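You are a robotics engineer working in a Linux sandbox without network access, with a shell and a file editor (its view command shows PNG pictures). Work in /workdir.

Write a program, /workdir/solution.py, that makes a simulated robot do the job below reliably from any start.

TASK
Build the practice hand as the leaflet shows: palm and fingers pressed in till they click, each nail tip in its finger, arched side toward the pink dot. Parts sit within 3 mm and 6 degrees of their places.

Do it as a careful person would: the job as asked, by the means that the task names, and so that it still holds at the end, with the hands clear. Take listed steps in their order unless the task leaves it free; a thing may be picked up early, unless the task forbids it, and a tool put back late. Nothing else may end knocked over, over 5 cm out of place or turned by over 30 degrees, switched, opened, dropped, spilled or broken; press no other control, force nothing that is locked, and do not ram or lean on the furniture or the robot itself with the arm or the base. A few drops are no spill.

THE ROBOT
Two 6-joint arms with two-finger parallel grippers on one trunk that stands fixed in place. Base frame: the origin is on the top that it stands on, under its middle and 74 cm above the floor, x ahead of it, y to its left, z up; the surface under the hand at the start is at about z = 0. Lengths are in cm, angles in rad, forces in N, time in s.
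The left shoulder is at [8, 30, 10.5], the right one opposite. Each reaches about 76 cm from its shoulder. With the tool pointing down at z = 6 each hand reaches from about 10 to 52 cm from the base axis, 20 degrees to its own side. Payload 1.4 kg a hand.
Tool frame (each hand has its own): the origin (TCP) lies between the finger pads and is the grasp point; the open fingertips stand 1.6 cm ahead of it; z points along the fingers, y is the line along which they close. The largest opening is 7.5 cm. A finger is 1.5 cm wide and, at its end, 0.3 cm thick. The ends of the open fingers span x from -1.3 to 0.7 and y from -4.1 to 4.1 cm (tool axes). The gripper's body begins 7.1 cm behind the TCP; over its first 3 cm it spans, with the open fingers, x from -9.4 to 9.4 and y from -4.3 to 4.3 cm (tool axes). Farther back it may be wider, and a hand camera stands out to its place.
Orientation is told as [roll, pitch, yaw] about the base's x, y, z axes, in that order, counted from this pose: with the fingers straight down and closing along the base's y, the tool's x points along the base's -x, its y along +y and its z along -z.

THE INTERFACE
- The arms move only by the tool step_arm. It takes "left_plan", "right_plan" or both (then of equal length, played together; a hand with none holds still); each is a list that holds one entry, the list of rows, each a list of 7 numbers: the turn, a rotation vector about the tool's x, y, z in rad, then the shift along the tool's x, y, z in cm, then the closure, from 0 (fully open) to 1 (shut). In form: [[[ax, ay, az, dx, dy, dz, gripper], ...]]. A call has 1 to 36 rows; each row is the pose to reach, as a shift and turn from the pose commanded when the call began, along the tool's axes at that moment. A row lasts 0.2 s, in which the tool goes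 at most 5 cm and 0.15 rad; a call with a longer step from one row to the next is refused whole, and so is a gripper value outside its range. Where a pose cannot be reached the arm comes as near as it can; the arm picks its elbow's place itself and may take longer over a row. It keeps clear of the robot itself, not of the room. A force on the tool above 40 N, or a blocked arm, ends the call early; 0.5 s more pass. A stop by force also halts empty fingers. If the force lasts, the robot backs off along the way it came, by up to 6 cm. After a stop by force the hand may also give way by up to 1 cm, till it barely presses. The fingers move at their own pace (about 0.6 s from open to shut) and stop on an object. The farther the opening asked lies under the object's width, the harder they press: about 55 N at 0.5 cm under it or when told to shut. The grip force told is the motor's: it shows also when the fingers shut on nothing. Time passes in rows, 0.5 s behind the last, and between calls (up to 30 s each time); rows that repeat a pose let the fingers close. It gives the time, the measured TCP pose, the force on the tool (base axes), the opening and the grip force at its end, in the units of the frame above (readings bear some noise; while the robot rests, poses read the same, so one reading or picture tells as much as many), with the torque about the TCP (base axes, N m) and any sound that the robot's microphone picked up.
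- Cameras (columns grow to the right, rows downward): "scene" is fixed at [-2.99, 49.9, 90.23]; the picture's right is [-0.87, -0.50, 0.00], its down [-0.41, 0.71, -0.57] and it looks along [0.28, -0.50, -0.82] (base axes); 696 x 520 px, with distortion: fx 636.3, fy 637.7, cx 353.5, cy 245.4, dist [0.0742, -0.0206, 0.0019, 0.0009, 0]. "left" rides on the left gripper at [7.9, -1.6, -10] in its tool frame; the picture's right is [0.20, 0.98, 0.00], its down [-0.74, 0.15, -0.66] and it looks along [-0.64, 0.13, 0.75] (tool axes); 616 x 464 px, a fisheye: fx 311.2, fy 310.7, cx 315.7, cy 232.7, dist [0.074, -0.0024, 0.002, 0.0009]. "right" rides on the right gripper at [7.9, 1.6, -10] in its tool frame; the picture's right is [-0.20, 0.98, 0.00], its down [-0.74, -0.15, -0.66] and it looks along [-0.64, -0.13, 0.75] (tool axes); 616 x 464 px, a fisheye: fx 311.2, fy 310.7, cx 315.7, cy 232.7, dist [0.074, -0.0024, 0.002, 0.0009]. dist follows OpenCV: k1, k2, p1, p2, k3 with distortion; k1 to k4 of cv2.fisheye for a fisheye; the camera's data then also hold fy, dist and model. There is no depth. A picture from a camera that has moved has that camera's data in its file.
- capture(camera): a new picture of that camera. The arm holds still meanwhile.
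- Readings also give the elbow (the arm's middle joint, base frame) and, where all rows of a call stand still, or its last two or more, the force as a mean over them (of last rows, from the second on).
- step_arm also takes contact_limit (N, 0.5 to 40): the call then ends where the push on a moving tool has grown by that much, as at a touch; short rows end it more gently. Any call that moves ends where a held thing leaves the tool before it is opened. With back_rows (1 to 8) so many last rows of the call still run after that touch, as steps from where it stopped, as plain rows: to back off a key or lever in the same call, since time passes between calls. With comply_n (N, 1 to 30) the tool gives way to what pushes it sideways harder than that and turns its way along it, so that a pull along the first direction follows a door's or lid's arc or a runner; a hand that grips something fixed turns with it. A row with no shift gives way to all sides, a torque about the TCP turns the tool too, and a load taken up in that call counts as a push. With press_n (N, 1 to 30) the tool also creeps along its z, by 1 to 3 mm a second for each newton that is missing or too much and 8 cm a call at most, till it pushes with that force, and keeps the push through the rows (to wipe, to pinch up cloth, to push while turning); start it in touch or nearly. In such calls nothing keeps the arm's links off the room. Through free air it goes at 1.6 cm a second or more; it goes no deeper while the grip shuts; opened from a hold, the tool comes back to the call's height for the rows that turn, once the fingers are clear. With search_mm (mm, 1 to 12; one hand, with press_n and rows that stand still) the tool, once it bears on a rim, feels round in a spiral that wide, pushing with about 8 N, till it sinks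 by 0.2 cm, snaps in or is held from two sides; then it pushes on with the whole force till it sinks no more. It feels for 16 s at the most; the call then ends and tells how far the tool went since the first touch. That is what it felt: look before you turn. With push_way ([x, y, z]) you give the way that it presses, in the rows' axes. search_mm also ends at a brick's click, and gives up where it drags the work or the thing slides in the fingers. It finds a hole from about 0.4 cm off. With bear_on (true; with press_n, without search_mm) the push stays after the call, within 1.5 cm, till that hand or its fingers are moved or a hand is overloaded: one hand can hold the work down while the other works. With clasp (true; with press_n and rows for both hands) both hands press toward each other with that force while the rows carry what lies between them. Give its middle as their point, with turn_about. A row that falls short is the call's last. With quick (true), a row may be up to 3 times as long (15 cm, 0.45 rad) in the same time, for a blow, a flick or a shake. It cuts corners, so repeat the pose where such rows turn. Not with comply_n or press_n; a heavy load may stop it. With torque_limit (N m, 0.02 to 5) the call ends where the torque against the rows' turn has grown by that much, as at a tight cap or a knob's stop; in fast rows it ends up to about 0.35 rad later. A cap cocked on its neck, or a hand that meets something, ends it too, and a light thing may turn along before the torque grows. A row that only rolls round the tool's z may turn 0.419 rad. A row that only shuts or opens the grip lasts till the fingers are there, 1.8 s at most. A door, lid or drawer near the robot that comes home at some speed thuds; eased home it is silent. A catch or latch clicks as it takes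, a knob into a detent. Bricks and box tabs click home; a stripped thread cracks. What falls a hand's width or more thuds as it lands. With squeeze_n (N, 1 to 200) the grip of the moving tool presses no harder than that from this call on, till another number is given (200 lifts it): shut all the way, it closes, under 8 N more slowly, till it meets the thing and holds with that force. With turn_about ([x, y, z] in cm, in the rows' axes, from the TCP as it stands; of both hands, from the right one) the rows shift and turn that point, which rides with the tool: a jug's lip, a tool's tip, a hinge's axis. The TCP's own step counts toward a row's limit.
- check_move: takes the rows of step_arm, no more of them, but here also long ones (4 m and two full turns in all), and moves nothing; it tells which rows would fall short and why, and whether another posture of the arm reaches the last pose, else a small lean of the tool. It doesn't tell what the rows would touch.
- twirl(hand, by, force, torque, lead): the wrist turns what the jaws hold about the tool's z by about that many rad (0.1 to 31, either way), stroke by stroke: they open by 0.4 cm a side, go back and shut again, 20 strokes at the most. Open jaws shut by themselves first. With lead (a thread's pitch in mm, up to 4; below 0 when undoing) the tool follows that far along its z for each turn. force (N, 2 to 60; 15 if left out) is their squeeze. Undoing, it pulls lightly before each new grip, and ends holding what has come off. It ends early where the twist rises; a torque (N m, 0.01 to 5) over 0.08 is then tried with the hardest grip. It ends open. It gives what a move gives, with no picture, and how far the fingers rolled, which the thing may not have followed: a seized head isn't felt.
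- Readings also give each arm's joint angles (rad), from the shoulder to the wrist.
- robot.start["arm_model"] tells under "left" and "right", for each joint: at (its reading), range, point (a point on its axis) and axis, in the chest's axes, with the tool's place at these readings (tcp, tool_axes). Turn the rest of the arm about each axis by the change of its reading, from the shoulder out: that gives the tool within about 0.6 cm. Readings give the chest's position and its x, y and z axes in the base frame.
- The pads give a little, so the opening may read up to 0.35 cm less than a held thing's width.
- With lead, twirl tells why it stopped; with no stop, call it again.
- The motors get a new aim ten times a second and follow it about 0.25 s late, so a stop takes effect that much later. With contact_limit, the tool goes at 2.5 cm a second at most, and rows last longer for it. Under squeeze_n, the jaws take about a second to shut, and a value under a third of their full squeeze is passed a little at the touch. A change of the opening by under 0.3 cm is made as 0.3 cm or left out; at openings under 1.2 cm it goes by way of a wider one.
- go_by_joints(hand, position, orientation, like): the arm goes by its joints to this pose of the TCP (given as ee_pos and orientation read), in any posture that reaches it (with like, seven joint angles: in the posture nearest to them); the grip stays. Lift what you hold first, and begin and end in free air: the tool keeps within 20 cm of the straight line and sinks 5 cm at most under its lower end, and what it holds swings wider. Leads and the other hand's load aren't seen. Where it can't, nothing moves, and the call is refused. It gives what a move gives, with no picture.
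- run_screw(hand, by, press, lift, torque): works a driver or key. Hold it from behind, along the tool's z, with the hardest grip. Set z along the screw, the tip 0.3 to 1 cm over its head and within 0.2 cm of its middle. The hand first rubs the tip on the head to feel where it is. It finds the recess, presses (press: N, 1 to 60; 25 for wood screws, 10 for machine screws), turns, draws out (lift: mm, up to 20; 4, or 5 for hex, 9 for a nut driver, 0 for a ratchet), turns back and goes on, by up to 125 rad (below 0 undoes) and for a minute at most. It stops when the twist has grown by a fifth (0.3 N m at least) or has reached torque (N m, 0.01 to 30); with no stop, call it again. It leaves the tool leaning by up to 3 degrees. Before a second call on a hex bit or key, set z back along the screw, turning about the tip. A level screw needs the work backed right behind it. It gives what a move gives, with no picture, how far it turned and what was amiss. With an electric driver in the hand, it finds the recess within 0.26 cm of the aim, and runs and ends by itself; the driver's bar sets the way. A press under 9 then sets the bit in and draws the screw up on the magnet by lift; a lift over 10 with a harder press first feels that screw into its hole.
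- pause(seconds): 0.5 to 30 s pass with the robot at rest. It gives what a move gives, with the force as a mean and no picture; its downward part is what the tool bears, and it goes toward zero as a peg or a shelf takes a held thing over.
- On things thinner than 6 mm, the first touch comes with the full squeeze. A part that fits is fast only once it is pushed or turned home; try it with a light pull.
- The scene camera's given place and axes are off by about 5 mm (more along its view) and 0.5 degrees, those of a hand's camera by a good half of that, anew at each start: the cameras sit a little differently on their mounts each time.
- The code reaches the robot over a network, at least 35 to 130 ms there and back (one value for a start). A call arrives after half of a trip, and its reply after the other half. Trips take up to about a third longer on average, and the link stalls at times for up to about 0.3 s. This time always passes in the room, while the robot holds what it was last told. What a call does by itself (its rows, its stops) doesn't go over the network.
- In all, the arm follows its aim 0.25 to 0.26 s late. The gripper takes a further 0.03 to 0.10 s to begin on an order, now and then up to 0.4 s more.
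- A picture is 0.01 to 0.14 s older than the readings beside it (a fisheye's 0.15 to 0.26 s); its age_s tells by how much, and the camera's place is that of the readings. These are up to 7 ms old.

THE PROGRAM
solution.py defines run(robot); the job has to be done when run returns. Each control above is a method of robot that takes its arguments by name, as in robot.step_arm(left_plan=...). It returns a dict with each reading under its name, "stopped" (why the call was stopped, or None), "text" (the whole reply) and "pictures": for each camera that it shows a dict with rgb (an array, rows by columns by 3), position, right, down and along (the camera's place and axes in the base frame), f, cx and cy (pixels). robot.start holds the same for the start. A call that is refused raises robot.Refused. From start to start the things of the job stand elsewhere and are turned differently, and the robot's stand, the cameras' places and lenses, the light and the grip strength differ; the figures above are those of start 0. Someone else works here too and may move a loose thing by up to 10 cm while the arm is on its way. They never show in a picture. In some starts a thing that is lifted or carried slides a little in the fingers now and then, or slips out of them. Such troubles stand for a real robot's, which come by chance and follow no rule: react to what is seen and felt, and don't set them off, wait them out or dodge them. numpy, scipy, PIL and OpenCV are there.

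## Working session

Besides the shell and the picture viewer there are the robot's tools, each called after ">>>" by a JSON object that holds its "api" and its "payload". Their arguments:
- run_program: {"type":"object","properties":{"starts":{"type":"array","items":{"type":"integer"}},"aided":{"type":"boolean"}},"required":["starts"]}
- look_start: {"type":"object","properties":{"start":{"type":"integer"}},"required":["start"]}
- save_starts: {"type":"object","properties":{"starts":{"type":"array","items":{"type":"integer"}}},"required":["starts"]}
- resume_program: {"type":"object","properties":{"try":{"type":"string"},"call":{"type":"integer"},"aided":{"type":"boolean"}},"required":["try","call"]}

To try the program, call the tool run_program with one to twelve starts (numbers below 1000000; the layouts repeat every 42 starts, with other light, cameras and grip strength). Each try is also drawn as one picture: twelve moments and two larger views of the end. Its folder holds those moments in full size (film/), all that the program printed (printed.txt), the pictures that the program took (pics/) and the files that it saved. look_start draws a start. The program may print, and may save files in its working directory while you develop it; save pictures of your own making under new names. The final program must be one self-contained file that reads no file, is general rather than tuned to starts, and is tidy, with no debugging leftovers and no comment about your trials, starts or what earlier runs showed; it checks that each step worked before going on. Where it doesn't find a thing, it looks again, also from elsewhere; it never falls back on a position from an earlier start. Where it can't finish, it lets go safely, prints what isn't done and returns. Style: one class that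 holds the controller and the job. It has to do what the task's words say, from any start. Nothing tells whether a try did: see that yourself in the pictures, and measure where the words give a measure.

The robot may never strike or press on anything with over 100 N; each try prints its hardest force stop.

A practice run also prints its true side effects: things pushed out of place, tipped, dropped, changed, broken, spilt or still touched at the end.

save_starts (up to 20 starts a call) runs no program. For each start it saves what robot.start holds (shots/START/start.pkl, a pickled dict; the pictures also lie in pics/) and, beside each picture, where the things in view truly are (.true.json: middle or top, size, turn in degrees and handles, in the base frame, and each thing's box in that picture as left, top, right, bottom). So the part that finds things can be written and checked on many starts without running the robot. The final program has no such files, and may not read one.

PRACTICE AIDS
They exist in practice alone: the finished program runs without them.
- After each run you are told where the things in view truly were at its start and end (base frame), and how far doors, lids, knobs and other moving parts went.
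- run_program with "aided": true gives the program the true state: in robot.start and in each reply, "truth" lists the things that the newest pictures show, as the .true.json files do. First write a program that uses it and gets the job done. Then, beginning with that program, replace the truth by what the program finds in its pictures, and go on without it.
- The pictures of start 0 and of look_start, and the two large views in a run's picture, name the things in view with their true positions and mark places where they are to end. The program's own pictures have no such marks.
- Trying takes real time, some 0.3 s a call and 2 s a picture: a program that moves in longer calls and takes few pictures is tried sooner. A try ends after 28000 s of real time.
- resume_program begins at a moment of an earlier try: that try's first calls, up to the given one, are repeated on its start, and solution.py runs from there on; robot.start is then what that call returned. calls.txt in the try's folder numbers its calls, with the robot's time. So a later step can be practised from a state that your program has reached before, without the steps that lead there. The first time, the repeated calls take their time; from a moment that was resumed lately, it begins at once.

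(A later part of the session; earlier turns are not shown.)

```bash
cd /workdir; ls; wc -l dev/p??_*.py; ls dev
```

```text
dev
out
pics
runs
shots
solution.py
start0
   235 dev/p10_geometry.py
    86 dev/p20_shapes.py
   148 dev/p22_space.py
   176 dev/p25_parts.py
   195 dev/p30_vision.py
    70 dev/p35_search.py
   404 dev/p50_control.py
   108 dev/p55_look.py
   188 dev/p57_find.py
   199 dev/p60_plan.py
   254 dev/p70_hands.py
    70 dev/p80_job.py
  2133 total
__pycache__
a1.py
a2.py
bl.sh
blind.py
build.py
c1.py
c2.py
c3.py
cams.pkl
col.py
ctl.py
dev.py
e1.py
e2.py
e3.py
ed.py
f1.py
f2.py
g1.py
g2.py
k0.py
kin.py
kin_old.py
leaf.py
lg.py
lib.py
lp.sh
m_fing.py
m_palm.py
m_palm2.py
m_rest.py
mock.py
models.py
n1.py
n2.py
p10_geometry.py
p20_shapes.py
p22_space.py
p25_parts.py
p30_vision.py
p35_search.py
p50_control.py
p55_look.py
p57_find.py
p60_plan.py
p70_hands.py
p80_job.py
palm.pkl
r1.py
s1.py
sf.py
sheet.py
short.pkl
sl.py
stands.json
t1.py
t2.py
t_find.py
t_plan.py
thumb.pkl
truth.py
vis.py
vs.py
vt.py
vz.py
w1.py
whole.py
why.py
x_collide.py
```

```bash
cd /workdir/dev; cat p10_geometry.py p20_shapes.py p22_space.py p25_parts.py
```

```text
import re
from types import SimpleNamespace

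import cv2
import numpy as np
from scipy.spatial.distance import cdist
from scipy.spatial.transform import Rotation

# ---------------------------------------------------------------- geometry
# Lengths are in cm. Poses are 4 x 4 matrices; most helpers take stacks of them.


def turn(axis, angle):
    """Rotation about the x, y or z axis (0, 1 or 2)."""
    angle = np.asarray(angle, float)
    i, j = (axis + 1) % 3, (axis + 2) % 3
    R = np.zeros(angle.shape + (3, 3))
    R[..., axis, axis] = 1
    R[..., i, i] = R[..., j, j] = np.cos(angle)
    R[..., j, i] = np.sin(angle)
    R[..., i, j] = -np.sin(angle)
    return R


def rx(angle):
    return turn(0, angle)


def ry(angle):
    return turn(1, angle)


def rz(angle):
    return turn(2, angle)


def rexp(vector):
    return Rotation.from_rotvec(vector).as_matrix()


def rlog(R):
    return Rotation.from_matrix(R).as_rotvec()


def pose(R=None, p=(0, 0, 0)):
    R = np.eye(3) if R is None else np.asarray(R)
    p = np.asarray(p, float)
    T = np.zeros(np.broadcast_shapes(R.shape[:-2], p.shape[:-1]) + (4, 4))
    T[..., :3, :3], T[..., :3, 3], T[..., 3, 3] = R, p, 1
    return T


def shift(x, y, z):
    return pose(None, (x, y, z))


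def inv(T):
    R = np.swapaxes(T[..., :3, :3], -1, -2)
    return pose(R, -(R @ T[..., :3, 3:])[..., 0])


def app(T, points):
    """Points (one, or rows of them) carried by a pose or by a stack of poses."""
    points = np.asarray(points, float)
    if points.ndim == 1:
        return T[..., :3, :3] @ points + T[..., :3, 3]
    return points @ np.swapaxes(T[..., :3, :3], -1, -2) + T[..., None, :3, 3]


def twist(T):
    return np.concatenate([T[..., :3, 3], rlog(T[..., :3, :3])], -1)


def nudge(x):
    return pose(rexp(x[..., 3:]), x[..., :3])


def adjoint(T):
    """Carries a small motion (shift, turn) from the frame T into its parent frame."""
    R = T[:3, :3]
    return np.block([[R, np.cross(T[:3, 3], R.T).T], [np.zeros((3, 3)), R]])


def norm(v):
    return np.linalg.norm(v, axis=-1)


def unit(v):
    v = np.asarray(v, float)
    return v / (norm(v)[..., None] + 1e-12)


def wrap(angle):
    return (angle + np.pi) % (2 * np.pi) - np.pi


def grid(*axes):
    """Every combination of the given values, as one flat array for each axis."""
    return [a.ravel() for a in np.meshgrid(*axes, indexing="ij")]


# ---------------------------------------------------------------- the arms
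# Joints here: base yaw, shoulder, elbow, wrist pitch, wrist yaw, wrist roll.

SIDE = {"left": 1, "right": -1}
OTHER = {"left": "right", "right": "left"}
LOW = np.array([-2.5, -1.53, 0.55, -1.53, -1.53, -2.05])
HIGH = np.array([2.5, 2.05, 3.05, 1.53, 1.53, 2.05])
STIFFNESS = np.array([80.0, 80, 80, 10, 10, 10])  # N m / rad
FLANGE = np.array([[0.0, 0, 1], [0, 1, 0], [-1, 0, 0]])
DOWN = np.diag([-1.0, 1, -1])
WRIST_TO_TCP = np.array([4.4, 0, 16.63])
FULL_OPENING = 7.5


def shoulder(hand):
    return np.array([6, 30 * SIDE[hand], 10.5])


def chain(hand, q):
    """The tool's pose, and a point and the axis of each joint."""
    q = np.moveaxis(np.asarray(q, float), -1, 0)
    R1 = rz(q[0])
    base = shoulder(hand) + 0 * R1[..., 0]
    upper = base + 2 * R1[..., 0]
    elbow = upper + 26.4 * (R1 @ ry(q[1]))[..., 2]
    pitch = elbow + R1 @ ry(q[1] + q[2] - np.pi / 2) @ [24.5, 0, 6]
    R4 = R1 @ ry(q[1] + q[2] + q[3] - np.pi / 2)
    wrist = pitch + 7.4 * R4[..., 0]
    R = R4 @ rz(q[4]) @ rx(q[5]) @ FLANGE
    points = np.stack([base, upper, elbow, pitch, wrist, wrist], -2)
    axes = np.stack([R1[..., 2], R1[..., 1], R1[..., 1], R1[..., 1], R4[..., 2], R[..., 2]], -2)
    return pose(R, wrist + R @ WRIST_TO_TCP), points, axes


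def fk(hand, q):
    return chain(hand, q)[0]


def jacobian(hand, q, point):
    """Speed of a point on the tool and the tool's spin, for each joint (6 x 6)."""
    _, points, axes = chain(hand, q)
    return np.vstack([np.cross(axes, point - points).T, axes.T])


def ik(hand, T):
    """Joint angles for a tool pose; out of reach, the elbow lies beyond its range."""
    R = T[..., :3, :3]
    w = np.moveaxis(T[..., :3, 3] - R @ WRIST_TO_TCP - shoulder(hand), -1, 0)
    yaw = np.arctan2(w[1], w[0])
    M = rz(-yaw) @ R @ FLANGE.T
    slope = np.arctan2(-M[..., 2, 0], M[..., 0, 0])
    x, z = np.hypot(w[0], w[1]) - 2 - 7.4 * np.cos(slope), w[2] + 7.4 * np.sin(slope)
    fore = np.hypot(24.5, 6)
    c = (x * x + z * z - 26.4 ** 2 - fore ** 2) / (2 * 26.4 * fore)
    bend = np.arccos(np.clip(c, -1, 1))
    q2 = np.arctan2(x, z) - np.arctan2(fore * np.sin(bend), 26.4 + fore * np.cos(bend))
    q3 = bend + np.arctan2(6, 24.5)
    return np.stack([yaw, q2, q3, wrap(slope + np.pi / 2 - q2 - q3),
                     np.arcsin(np.clip(M[..., 1, 0], -1, 1)), np.arctan2(-M[..., 1, 2], M[..., 1, 1])], -1)


def margin(q):
    """How far the joints stay from their ends (rad)."""
    return np.minimum(q - LOW, HIGH - q).min(-1)


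def weight_torque(hand, q):
    """Rough torque of the arm's own weight on each joint (N m)."""
    T, p, axes = chain(hand, q)
    z = T[..., :3, 2]
    links = [((p[..., 1, :] + p[..., 2, :]) / 2, 1.3), ((p[..., 2, :] + p[..., 3, :]) / 2, 0.9),
             (p[..., 4, :], 0.45), (p[..., 4, :] + 3 * z, 0.35), (p[..., 4, :] + 9 * z, 0.6)]
    torque = 0
    for last, (centre, mass) in enumerate(links, 1):
        moment = np.cross(centre[..., None, :] - p, [0, 0, -0.0981 * mass])
        torque = torque + (moment * axes).sum(-1) * (np.arange(6) <= last)
    return torque


def nominal_mount(hand):
    """A hand camera's pose in its tool frame."""
    s = SIDE[hand]
    axes = [[0.2034 * s, 0.9791, 0], [-0.738, 0.1533 * s, -0.6572], [-0.6435, 0.1337 * s, 0.7537]]
    return pose(rexp(rlog(np.transpose(axes))), [7.9, -1.62 * s, -10])


# ---------------------------------------------------------------- cameras


def project(pic, points):
    """Pixels of points that are given in the camera's frame."""
    d, (x, y, z) = pic["dist"], np.moveaxis(np.asarray(points, float), -1, 0)
    if pic["model"] == "fisheye":
        r = np.hypot(x, y) + 1e-9
        t = np.arctan2(r, z)
        s = t * t
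        k = t * (1 + s * (d[0] + s * (d[1] + s * (d[2] + s * d[3])))) / r
        u, v = x * k, y * k
    else:
        a, b = x / np.maximum(z, 0.1), y / np.maximum(z, 0.1)
        s = np.minimum(a * a + b * b, 2)
        k = 1 + s * (d[0] + s * (d[1] + s * d[4]))
        u = a * k + 2 * d[2] * a * b + d[3] * (s + 2 * a * a)
        v = b * k + 2 * d[3] * a * b + d[2] * (s + 2 * b * b)
    return np.stack([u * pic["f"] + pic["cx"], v * pic["fy"] + pic["cy"]], -1)


def rays(pic, pixels):
    """Unit rays through pixels, in the camera's frame."""
    d, (u, v) = pic["dist"], np.moveaxis(np.asarray(pixels, float), -1, 0)
    a, b = (u - pic["cx"]) / pic["f"], (v - pic["cy"]) / pic["fy"]
    if pic["model"] == "fisheye":
        t = r = np.hypot(a, b) + 1e-12
        for _ in range(8):
            s = t * t
            t = r / (1 + s * (d[0] + s * (d[1] + s * (d[2] + s * d[3]))))
        return np.stack([a / r * np.sin(t), b / r * np.sin(t), np.cos(t)], -1)
    x, y = a, b
    for _ in range(6):
        s = x * x + y * y
        k = 1 + s * (d[0] + s * (d[1] + s * d[4]))
        x, y = ((a - 2 * d[2] * x * y - d[3] * (s + 2 * x * x)) / k,
                (b - 2 * d[3] * x * y - d[2] * (s + 2 * y * y)) / k)
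    return unit(np.stack([x, y, np.ones_like(x)], -1))


def in_picture(pic, pixels, border=4):
    height, width = pic["rgb"].shape[:2]
    inside = (pixels > border).all(-1) & (pixels < [width - 1 - border, height - 1 - border]).all(-1)
    if pic["model"] == "fisheye":
        inside &= norm(pixels - [pic["cx"], pic["cy"]]) < 1.15 * pic["f"] - border
    return inside



# ---------------------------------------------------------------- surfaces
# Tones are log colour ratios (red to green, yellow to blue), with grey at zero.

(GREY, TABLE, SKIN, WOOD, GOLD, PINK, RED, PURPLE, YELLOW, TEAL, BLUE), UNSEEN = range(11), -1
TONES = np.array([[0, 0], [-0.13, 0.01], [0.29, 0.31], [0.22, 0.45], [0.27, 0.85], [0.9, 0.1],
                  [1.1, 0.75], [0.36, -0.44], [0.13, 1.1], [-0.6, -0.28], [-0.31, -0.7]])


def surface(corners, faces, tone, crease=0.7):
    """Triangles with their normals and edges; an edge is sharp where it bends by over `crease`."""
    corners, faces = np.asarray(corners, float), np.asarray(faces)
    a, b, c = np.moveaxis(corners[faces], 1, 0)
    normals = unit(np.cross(b - a, c - a))
    edges = np.sort(np.stack([faces, np.roll(faces, -1, 1)], -1).reshape(-1, 2), 1)
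    keys = edges @ [len(corners), 1]
    first = np.unique(keys, return_index=True)[1]
    last = len(keys) - 1 - np.unique(keys[::-1], return_index=True)[1]
    sharp = (first == last) | ((normals[first // 3] * normals[last // 3]).sum(1) < np.cos(crease))
    return SimpleNamespace(corners=corners, faces=faces, normals=normals, edges=edges[first],
                           sides=np.c_[first, last] // 3, sharp=sharp, tones=np.full(len(first), tone))


def loft(rings, tone, crease=0.7):
    """A closed skin over a row of rings."""
    rings = np.asarray(rings, float)
    m, n = rings.shape[:2]
    k, l = np.arange(n), (np.arange(n) + 1) % n
    i, j = ((np.arange(m - 1)[:, None] * n + x).ravel() for x in (k, l))
    cap, top = np.full(n, m * n), (m - 1) * n
    faces = np.vstack([np.c_[i, j, j + n], np.c_[i, j + n, i + n], np.c_[cap, l, k], np.c_[cap + 1, k + top, l + top]])
    corners = np.vstack([rings.reshape(-1, 3), rings[0].mean(0), rings[-1].mean(0)])
    return surface(corners, faces if np.linalg.det(corners[faces]).sum() > 0 else faces[:, ::-1], tone, crease)


def patch(ring, tone, up=True):
    """A mark or the mouth of a hole, seen from one side only."""
    k = np.arange(len(ring))
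    faces = np.c_[np.full(len(k), len(k)), k, np.roll(k, -1)]
    return surface(np.vstack([ring, np.mean(ring, 0)]), faces if up else faces[:, ::-1], tone)


def oval(a, b, z, x=0.0, y=0.0, count=32, power=2.0):
    t = np.arange(count) * 2 * np.pi / count
    r = (abs(np.cos(t)) ** power + abs(np.sin(t)) ** power) ** (-1 / power)
    return np.c_[x + a * r * np.cos(t), y + b * r * np.sin(t), np.full(count, float(z))]


def rect(a, b, z, x=0.0, y=0.0):
    return np.array([[x + a, y + b, z], [x - a, y + b, z], [x - a, y - b, z], [x + a, y - b, z]], float)


def rounded(a, b, radius, z):
    ring = oval(radius, radius, z, count=12)
    corners = rect(a - radius, b - radius, 0)
    return np.vstack([corner + ring[np.arange(3 * k, 3 * k + 4) % 12] for k, corner in enumerate(corners)])


def join(*meshes):
    corners = np.cumsum([0] + [len(m.corners) for m in meshes])
    faces = np.cumsum([0] + [len(m.faces) for m in meshes])
    starts = {"faces": corners, "edges": corners, "sides": faces}
    return SimpleNamespace(**{
        key: np.concatenate([vars(m)[key] + starts[key][k] if key in starts else vars(m)[key]
                             for k, m in enumerate(meshes)]) for key in vars(meshes[0])})


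def moved(mesh, T):
    return SimpleNamespace(**dict(vars(mesh), corners=app(T, mesh.corners), normals=mesh.normals @ T[:3, :3].T))


def jaw_mesh(side):
    levels = ((1.463, -0.586, -0.015, 0.269), (-1.194, -2.93, 0.103, 0.75), (-5.0, -6.284, 0.273, 2.344),
              (-7.0, -8.3, 0.35, 2.8))
    mesh = loft([[[0.69, side * inner, z], [0.69, side * outer, z], [x, side * (inner + 0.3), z], [x, side * inner, z]]
                 for z, x, inner, outer in levels], GREY, np.pi)
    mesh.tones[mesh.corners[mesh.edges, 2].min(1) < -5.01] = UNSEEN
    return mesh


JAWS = {side: jaw_mesh(side) for side in (-1, 1)}
GRIPPER_BODY = loft([rect(5, 5.5, -6.1, -4), rect(5, 5.5, -12, -4)], UNSEEN)


def gripper_mesh(opening):
    return join(*[moved(JAWS[side], shift(0, side * opening / 2, 0)) for side in JAWS], GRIPPER_BODY)

# ---------------------------------------------------------------- free space
# The robot and what it holds are balls (rows of x, y, z, radius); the room is prisms.


def prism(half, centre=(0, 0, 0), radius=0.0, R=None):
    """A box whose upright edges are rounded."""
    return SimpleNamespace(T=pose(R, centre), half=np.array(half, float), radius=radius)


def placed(prisms, T):
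    return [SimpleNamespace(T=T @ s.T, half=s.half, radius=s.radius) for s in prisms]


def distance(solid, points):
    p = abs((points - solid.T[:3, 3]) @ solid.T[:3, :3]) - solid.half
    x, y, z = p[..., 0] + solid.radius, p[..., 1] + solid.radius, p[..., 2]
    flat = np.hypot(np.maximum(x, 0), np.maximum(y, 0)) + np.minimum(np.maximum(x, y), 0) - solid.radius
    return np.hypot(np.maximum(flat, 0), np.maximum(z, 0)) + np.minimum(np.maximum(flat, z), 0)


def filled(prisms):
    """Balls that roughly fill the given prisms."""
    balls = []
    for s in prisms:
        r = s.half.min()
        axes = [np.linspace(r - h, h - r, 1 + int(np.ceil(1.5 * (h - r) / max(r, 0.4)))) for h in s.half]
        points = app(s.T, np.stack(grid(*axes), -1))
        balls.append(np.c_[points, np.maximum(-distance(s, points), 0.1)])
    return np.vstack(balls)


def carried(T, balls):
    points = app(T, balls[:, :3])
    return np.concatenate([points, np.broadcast_to(balls[:, 3:], points.shape[:-1] + (1,))], -1)


def jaw_balls(opening):
    balls = []
    for z, low, inner, outer, count in ((1.3, -0.7, 0, 0.3, 3), (0.5, -1.45, 0, 0.45, 3),
                                        (-0.4, -2.2, 0.05, 0.6, 4), (-1.4, -3.1, 0.1, 0.85, 4),
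                                        (-2.8, -4.3, 0.2, 1.4, 4), (-4.4, -5.8, 0.25, 2.1, 4),
                                        (-6.4, -8.8, 0.3, 2.8, 4)):
        r = (outer - inner) / 2
        balls += [[x, side * (opening / 2 + inner + r), z, r]
                  for x in np.linspace(low + r, 0.7 - r, count) for side in (-1, 1)]
    return np.array(balls)


def gripper_balls(hand, *openings):
    body = [[x, y, -8.7, 2.4] for x in (-7, -4.3, -1.4) for y in (-3, 0, 3)]
    motor = [[-4.4, 0, -12.5, 3.6], [-4.4, 0, -16.6, 4.0]]
    camera = [[x, -0.2 * x * SIDE[hand], z, r] for x, z, r in ((1, -14, 1.5), (4.5, -12.7, 1.5), (8.2, -10.9, 2))]
    return np.vstack([*map(jaw_balls, openings), body, motor, camera])


def link_balls(hand, q):
    _, p, axes = chain(hand, q)
    upper, elbow, pitch, wrist = (p[..., k, :] for k in (1, 2, 3, 4))
    along, side = unit(pitch - elbow), axes[..., 2, :]
    crook = elbow + 1.4 * along + 5.8 * np.cross(along, side)
    fork = elbow + 4.5 * along + 3.8 * np.cross(along, side)
    centres = ([upper + (elbow - upper) * t for t in (0, 0.2, 0.4, 0.6, 0.8, 1)] + [fork - 3.2 * side, fork + 3.2 * side]
               + [crook + (pitch - crook) * t for t in (0.05, 0.25, 0.45, 0.65, 0.83, 1)]
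               + [wrist + 5.5 * axes[..., 4, :], (pitch + wrist) / 2 + 4 * axes[..., 4, :]])
    radii = [6, 4.5, 4, 4, 4.5, 5.4, 4.8, 4.8, 4.5, 4.2, 4.2, 4, 4, 4.6, 4.3, 3.3]
    centres = np.stack(centres, -2)
    return np.concatenate([centres, np.broadcast_to(np.c_[radii], centres.shape[:-1] + (1,))], -1)


def gap_to_prisms(balls, prisms, far=6.0):
    """The least gap for each set of balls, told exactly where it is under `far`."""
    flat = balls.reshape(-1, 4)
    gaps = np.full(len(flat), far)
    low = flat[:, 2] - flat[:, 3]
    for s in prisms:
        extent = abs(s.T[:3, :3]) @ s.half + far
        k = np.flatnonzero(low < s.T[2, 3] + extent[2])
        k = k[(abs(flat[k, :2] - s.T[:2, 3]) - flat[k, 3:] < extent[:2]).all(1)]
        gaps[k] = np.minimum(gaps[k], distance(s, flat[k, :3]) - flat[k, 3])
    return gaps.reshape(balls.shape[:-1]).min(-1)


def gap_to_balls(balls, others, far=6.0):
    flat = balls.reshape(-1, 4)
    gaps = np.full(len(flat), far)
    for ball in others:
        k = np.flatnonzero(abs(flat[:, 1] - ball[1]) - flat[:, 3] < ball[3] + far)
        gaps[k] = np.minimum(gaps[k], norm(flat[k, :3] - ball[:3]) - flat[k, 3] - ball[3])
    return gaps.reshape(balls.shape[:-1]).min(-1)


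def gap_to_table(balls):
    return (balls[..., 2] - balls[..., 3]).min(-1)


FIXTURES = [prism((5.5, 5.5, 4.5), (0, 0, 4.5), 5.5),
            prism((2.5, 2.5, 50), (-15, 0, 53), 2.5, ry(-0.31)),
            *[prism((4.2, 10.5, 0.9), (6, y, 0.9)) for y in (-30, 30)],
            *[prism((4.5, 4.5, 4), (6, y, 4), 4) for y in (-30, 30)],
            prism((100, 10, 100), (40, -63, 50)), prism((10, 100, 100), (88, 0, 50))]


LOW_THINGS, LEAFLET_ZONE = prism((30, 60, 5), (46, 0, 5)), prism((20, 60, 15), (66, 0, 6), 0, ry(0.47))
CORNER_WALLS = [prism((10, 100, 100), rz(yaw) @ [74, 0, 50], 0, rz(yaw)) for yaw in (-np.pi / 4, np.pi / 4)]
BACK_WALL = prism((100, 10, 100), (0, 52, 50))  # as seen from the stand
OPEN_TABLE = np.array([33.0, 0, 0])
NOBODY = np.zeros((0, 4))
JAW_BALLS, BODY_BALLS, LINK_BALLS = len(jaw_balls(0)), len(gripper_balls("left")), len(link_balls("left", LOW))


def between(a, b, step=0.05):
    """Joint angles along the straight way from a to b, without a."""
    count = max(int(np.ceil(abs(b - a).max() / step)), 1)
    return a + (b - a) * np.arange(1, count + 1)[:, None] / count


def find_route(start, goal, room, likely, rng, wanted=2.3):
    """Corners of a way through joint space; room(q) tells the gap that postures leave."""
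    ends = np.array([start, goal])
    at_ends = np.minimum(room(ends), wanted) - 0.25

    def free(a, b):
        q = between(a, b, 0.04)
        need = np.minimum(at_ends + 6 * abs(q[:, None] - ends).max(-1), wanted).min(-1)
        return (room(q[::4]) >= need[::4]).all() and (room(q) >= need).all()

    if free(start, goal):
        return [goal]
    weights = np.array([1, 1, 1, 0.5, 0.5, 0.3])
    trees = [[(start, [])], [(goal, [])]]
    for attempt, spread in enumerate((0.0, 0.2, 0.35, 0.5, 0.7) + (0.15, 0.3, 0.5) * 4):
        seeds = np.array([q for q, _ in min(trees, key=len)]) if attempt > 4 else np.vstack([likely, ends, ends.mean(0)])
        vias = likely if spread == 0 else (
            seeds[rng.integers(len(seeds), size=150)] + rng.normal(0, spread, (150, 6)) * [0.6, 0.6, 0.6, 1, 1, 1])
        vias = np.clip(vias, LOW + 0.05, HIGH - 0.05)
        vias = vias[room(vias) >= wanted]
        for via in (vias if attempt > 4 else vias[np.argsort(norm((vias[:, None] - ends) * weights).sum(1))])[:16]:
            ways = []
            for tree in trees:
                near = sorted(tree[1:], key=lambda knot: norm((knot[0] - via) * weights))[:2]
                way = next((path + [via] for q, path in tree[:1] + near if free(q, via)), None)
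                if way:
                    tree.append((via, way))
                    ways.append(way)
            if len(ways) == 2:
                return ways[0] + ways[1][-2::-1] + [goal]
    return None


# ---------------------------------------------------------------- the parts
# A part's frame is the one it has in the built hand: z up from where it bears on the part below, -y
# toward the pink dot, the thumb at -x.

X, Y, Z = np.eye(3)
JAW_CORNERS = np.array([[0.69, 0, 1.46], [-0.59, 0, 1.46], [-2.93, 0, -1.19]])
DISC_TOP, POST_TOP, PEG, NAIL_BED, SLOT_Y, SLOT_DEPTH = 1.38, 7.5, 1.2, 1.4, -0.315, 0.9
HOVER = 0.5
NAIL_TONES = {"yellow": YELLOW, "teal": TEAL, "red": RED, "blue": BLUE, "purple": PURPLE}


def grips(point, down, closings, tilts, width, play, pad=0.85, reach=None, cost=0.0, squeeze=200):
    """Ways to hold a part.

    The jaws come along `down`, tilted about their closing line, and take the point `pad` ahead of the
    TCP. With `reach`, they go just that far beyond the point. They are opened by `play` more than `width`.
    """
    found, middle = [], np.array([0.05, 0, pad])
    for closing in closings:
        for tilt in np.radians(tilts):
            R = np.c_[np.cross(closing, down), closing, down] @ ry(tilt)
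            ahead = ((JAW_CORNERS - middle) @ R.T @ down).max()
            if reach is None or ahead < 1.35:
                at = point - R @ middle + (0 if reach is None else reach - ahead) * down
                found.append(SimpleNamespace(T=pose(R, at), width=width, opening=min(width + play, FULL_OPENING),
                                             point=np.array(point, float), cost=cost, squeeze=squeeze))
    return found


def pushes(point, along):
    """Ways to bring shut jaws just over a point, with a level edge of theirs that runs about `along`."""
    edges = [(rx(tilt), (0.05, 0.27 * np.sign(tilt), 1.46)) for tilt in np.radians(range(-50, 51, 10))]
    edges.append((ry(0.848), (-1.2, 0, 0.77)))
    found = []
    for yaw in np.radians(range(0, 360, 15)):
        for R, contact in edges:
            R = rz(yaw) @ DOWN @ R
            found.append(SimpleNamespace(T=pose(R, point + HOVER * Z - R @ contact), width=0.0, opening=0.0,
                                         point=np.array(point, float), cost=3 * (rz(yaw)[:, 1] @ along) ** 2))
    return found


def kind(mesh, prisms, tone=GREY, holds=(), rests=(np.eye(4),), turns=(np.eye(4),), top=(0, 0, 0), along=Y):
    """A shape with the ways to hold it, the ways it can lie on the table and the turns that leave it alike."""
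    return SimpleNamespace(mesh=mesh, prisms=prisms, balls=filled(prisms), tone=tone, holds=holds, rests=rests,
                           turns=turns, pushes=holds and pushes(top, along))


def stand_kind():
    disc = loft([oval(r, r, z, count=64) for r, z in ((6.2, 0), (6.2, 1.2), (6.05, 1.35))], GREY, np.pi)
    post = loft([rect(0.8, 0.5, 1.2), rect(0.8, 0.5, POST_TOP - 0.2), rect(0.6, 0.3, POST_TOP)], GREY, np.pi)
    return kind(join(disc, post, patch(oval(0.82, 0.82, 1.37, 0, -4.42), PINK)),
                [prism((6.2, 6.2, 0.68), (0, 0, 0.68), 6.2), prism((0.8, 0.5, 3.1), (0, 0, 4.4))])


def leaflet_kind():
    lean = rx(-0.47)
    return kind(moved(loft([rect(21, 0.1, 0), rect(21, 0.1, 29.7)], GREY), pose(lean)),
                [prism((21, 2, 14), lean @ [0, 1.8, 16], 0, lean), prism((21, 2, 2), (0, 2, 2)),
                 prism((21, 4, 12), (0, 16, 12))])


def rack_kind(a, b, top, hole, places):
    holes = [patch(rect(*hole, top + 0.01, x), WOOD) for x in places]
    return kind(join(loft([rounded(a, b, 0.4, 0), rounded(a, b, 0.4, top)], WOOD), *holes),
                [prism((a, b, top / 2), (0, 0, top / 2), 0.4)], WOOD)


def ring_kind(a, b, height, tone):
    mesh = join(loft([oval(a, b, 0, count=40), oval(a, b, height, count=40)], tone),
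                patch(rect(0.84, 0.54, height + 0.01), tone), patch(rect(0.84, 0.54, -0.01), tone, False))
    over = pose(rx(np.pi), (0, 0, height))
    holds = grips(0.3 * height * Z, -Z, (Y, -Y), range(-45, 46, 15), 2 * b, 2.0, reach=0.08)
    holds += [SimpleNamespace(**dict(vars(hold), T=over @ hold.T, point=app(over, hold.point))) for hold in holds]
    rests = [np.eye(4)]
    if height > 2:
        rests.append(pose(rx(np.pi / 2), (0, 0, b)))
        for side in (Y, -Y):
            holds += grips(height / 2 * Z + 1.2 * side, -side, (Z, -Z), (-30, 0, 30), height, 2.0, cost=1.0)
    return kind(mesh, [prism((a, b, height / 2), (0, 0, height / 2), b)], tone, holds, rests,
                [turned @ pose(rz(yaw)) for turned in (np.eye(4), over) for yaw in (0, np.pi)], (1.9, 0, height))


def palm_kind():
    body = ((0, 2.8, 2, 2), (0.8, 2.99, 1.935, 2.13), (1.8, 3.53, 1.845, 2.4), (3, 3.98, 1.78, 2.62),
            (4.2, 4.29, 1.675, 2.95), (5.5, 4.43, 1.58, 3.2), (6.8, 4.52, 1.465, 3.63), (8, 4.385, 1.105, 4))
    stub = ((0.55, -2.33, 0.6, 0.75), (1.3, -3.26, 1.41, 1.36), (2, -4.315, 1.36, 1.5), (2.7, -5.225, 1.385, 1.4),
            (3.4, -5.66, 1.3, 1.29), (4.2, -6, 1.125, 1.115))
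    mesh = join(loft([oval(a, b, z, power=power) for z, a, b, power in body], SKIN),
                loft([oval(a, b, z, x, count=20) for z, x, a, b in stub], SKIN, 1.0),
                *[patch(rect(0.477, 0.374, z + 0.01, x), SKIN) for x, z in ((-6, 4.2), (-3.3, 8), (-1.1, 8), (1.1, 8), (3.3, 8))],
                patch(rect(0.826, 0.526, -0.01), SKIN, False))
    prisms = [prism((3.2, 1.9, 1), (0, 0, 1), 1.8), prism((4.2, 1.75, 1.5), (0, 0, 3.5), 1.4),
              prism((4.5, 1.5, 1.5), (0, 0, 6.5), 0.9), prism((1, 1.4, 1.6), (-4.5, 0, 2.2), 0.9, ry(-0.9)),
              prism((1.2, 1.2, 0.6), (-5.9, 0, 3.6), 1.2)]
    holds = grips((0, 0, 6.2), -Z, (Y, -Y), range(-60, 61, 15), 3.0, 2.4, pad=0.3)
    inward, _, across = ry(0.2).T
    holds += grips((-5, 0, 4.9), inward, (across, -across), range(-90, 91, 10), 6.55, 1.0, 0.75, 0.7, squeeze=35)
    return kind(mesh, prisms, SKIN, holds, [pose(rx(side * 1.655), (0, 0, 2.02)) for side in (1, -1)] + [np.eye(4)],
                top=(0, 0, 8))


def digit_kind(length, lean=0.0):
    """A finger; the thumb's tip stands `lean` to the side of its peg."""
    ledge = length - NAIL_BED

    def bow(z):
        return lean * np.sin(np.pi / 2 * min(z / (0.8 * ledge), 1))

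    levels = ((0, 0.8), (0.017, 0.925), (0.22, 0.868), (0.44, 0.888), (0.555, 0.928), (0.68, 0.876), (0.85, 0.895), (1, 0.875))
    rings = [oval(r, r, share * ledge, bow(share * ledge), count=24) for share, r in levels]
    for z, r in ((0.01, 0.875), (0.42, 0.885), (0.77, 0.838), (1.09, 0.672), (1.3, 0.415), (1.4, 0.15)):
        rings.append(np.maximum(oval(r, r, ledge + z, lean, count=24), [-9, -0.115, 0]))
    peg = loft([rect(0.33, 0.24, -PEG), rect(0.45, 0.358, 0.13 - PEG), rect(0.45, 0.358, 0)], GREY, np.pi)
    mesh = join(loft(rings, SKIN, 0.95), peg, patch(rect(0.635, 0.19, ledge + 0.02, lean, SLOT_Y), SKIN))
    prisms = [prism((0.45, 0.36, 0.6), (0, 0, -0.6)), prism((0.9, 0.9, 1), (bow(1), 0, 1), 0.9),
              prism((0.9, 0.9, ledge / 2 - 1), (lean, 0, ledge / 2 + 1), 0.9),
              prism((0.7, 0.45, 0.6), (lean, 0.35, ledge + 0.6), 0.4)]
    around = rz(np.radians(range(0, 360, 15)))[:, :, 1]
    holds = []
    for pad, cost in ((0.5, 0.0), (1.0, 0.3)):
        holds += grips((lean, 0, ledge - 0.9), -Z, around, range(-90, 91, 15), 1.8, 1.5, pad, cost=cost)
    holds += grips((bow(1), 0, 1), Z, around, (-90, -75, -60, -45, 45, 60, 75, 90), 1.8, 1.5, 1.0, cost=0.6)
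    rolls = (0.18, np.pi - 0.18, np.pi / 2) if lean else np.arange(8) * np.pi / 4
    rests = [pose(rx(np.pi / 2 - (0.062 if lean else 0)) @ rz(roll), (0, 0, 0.92)) for roll in rolls]
    digit = kind(mesh, prisms, SKIN, holds, rests, top=(lean, 0.1, length))
    digit.slot = shift(lean, SLOT_Y, ledge - SLOT_DEPTH)
    return digit


def nail_kind(tone):
    u = np.linspace(-1, 1, 7)
    rings = [np.vstack([np.c_[half * u, arch * u * u - 0.16, z + 0 * u], np.c_[half * u, arch * u * u - 0.14, z + 0 * u][::-1]])
             for z, half, arch in ((0, 0.595, 0.3), (1.6, 0.585, 0.3), (2.3, 0.54, 0.3), (2.9, 0.465, 0.28), (3.52, 0.36, 0.23))]
    holds = grips((0, 0, 3.0), -Z, (Y, -Y), range(-90, 61, 5), 0.32, 1.3, reach=0.55)
    holds += grips((0, 0.1, 2.9), -Z, (X, -X), range(-90, 61, 10), 1.0, 0.9, reach=0.55, cost=3.0)
    holds += grips((0, 0, 0.5), Z, (Y, -Y), range(-60, 46, 15), 0.32, 1.3, reach=0.55, cost=1.0)
    for side in (Y, -Y):
        holds += grips((0, 0, 0.8), side, (X, -X), (0,), 1.2, 1.5, reach=0.08, cost=1.0)
    return kind(loft(rings, tone, 1.0), [prism((0.6, 0.16, 1.75), (0, 0, 1.75))], tone, holds,
                [pose(rx(side * np.pi / 2), (0, 0, 0.16)) for side in (1, -1)], top=(0, 0, 3.52))


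MEDIUM = digit_kind(7.1)
KINDS = {"stand": stand_kind(), "leaflet": leaflet_kind(),
         "finger rack": rack_kind(10.8, 2.4, 1.8, (0.52, 0.42), np.arange(-2, 3) * 4.2),
         "tip rack": rack_kind(8.8, 2.0, 1.33, (0.66, 0.22), np.arange(-2, 3) * 3.4),
         "cuff": ring_kind(3.18, 2.38, 1.0, GOLD), "wrist piece": ring_kind(2.82, 2.01, 3.0, SKIN), "palm": palm_kind(),
         "index finger": MEDIUM, "middle finger": digit_kind(8.2), "ring finger": MEDIUM,
         "thumb": digit_kind(5.6, -1.1), "short finger": digit_kind(5.6),
         **{colour + " nail": nail_kind(tone) for colour, tone in NAIL_TONES.items()}}


def seat(base, T, depth, clicks=False, lean=0.0):
    """Where a part goes on its base, how far it slides in, and how far it leans on a wall that guides it."""
    return SimpleNamespace(base=base, T=T, depth=depth, clicks=clicks, lean=lean)


def post_seat(z, clicks=False):
    return seat("stand", shift(0, 0, DISC_TOP + z), POST_TOP - DISC_TOP - z, clicks)


# The leaflet's steps; within a step the order is free.
STEPS = [{"cuff": post_seat(0)}, {"wrist piece": post_seat(1)}, {"palm": post_seat(4, True)},
         {name + " finger": seat("palm", shift(x, 0, 8), PEG, True)
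          for name, x in (("index", -3.3), ("middle", -1.1), ("ring", 1.1))},
         {"thumb": seat("palm", shift(-6, 0, 4.2), PEG, True), "short finger": seat("palm", shift(3.3, 0, 8), PEG, True)},
         {colour + " nail": seat(digit, KINDS[digit].slot, SLOT_DEPTH, lean=0.12)
          for colour, digit in (("red", "thumb"), ("purple", "index finger"), ("yellow", "middle finger"),
                                ("teal", "ring finger"), ("blue", "short finger"))}]
SEATS = {name: place for step in STEPS for name, place in step.items()}
RACKED = {**{name + " finger": ("finger rack", shift(x, 0, 1.8)) for name, x in (("index", -4.2), ("ring", 4.2), ("middle", 8.4))},
          **{colour + " nail": ("tip rack", shift(3.4 * (k - 2), 0, 0.42)) for k, colour in enumerate(NAIL_TONES)}}
IN_SEAT = [0.04, 0.04, 0.02, 0.02, 0.02, 0.03]
```

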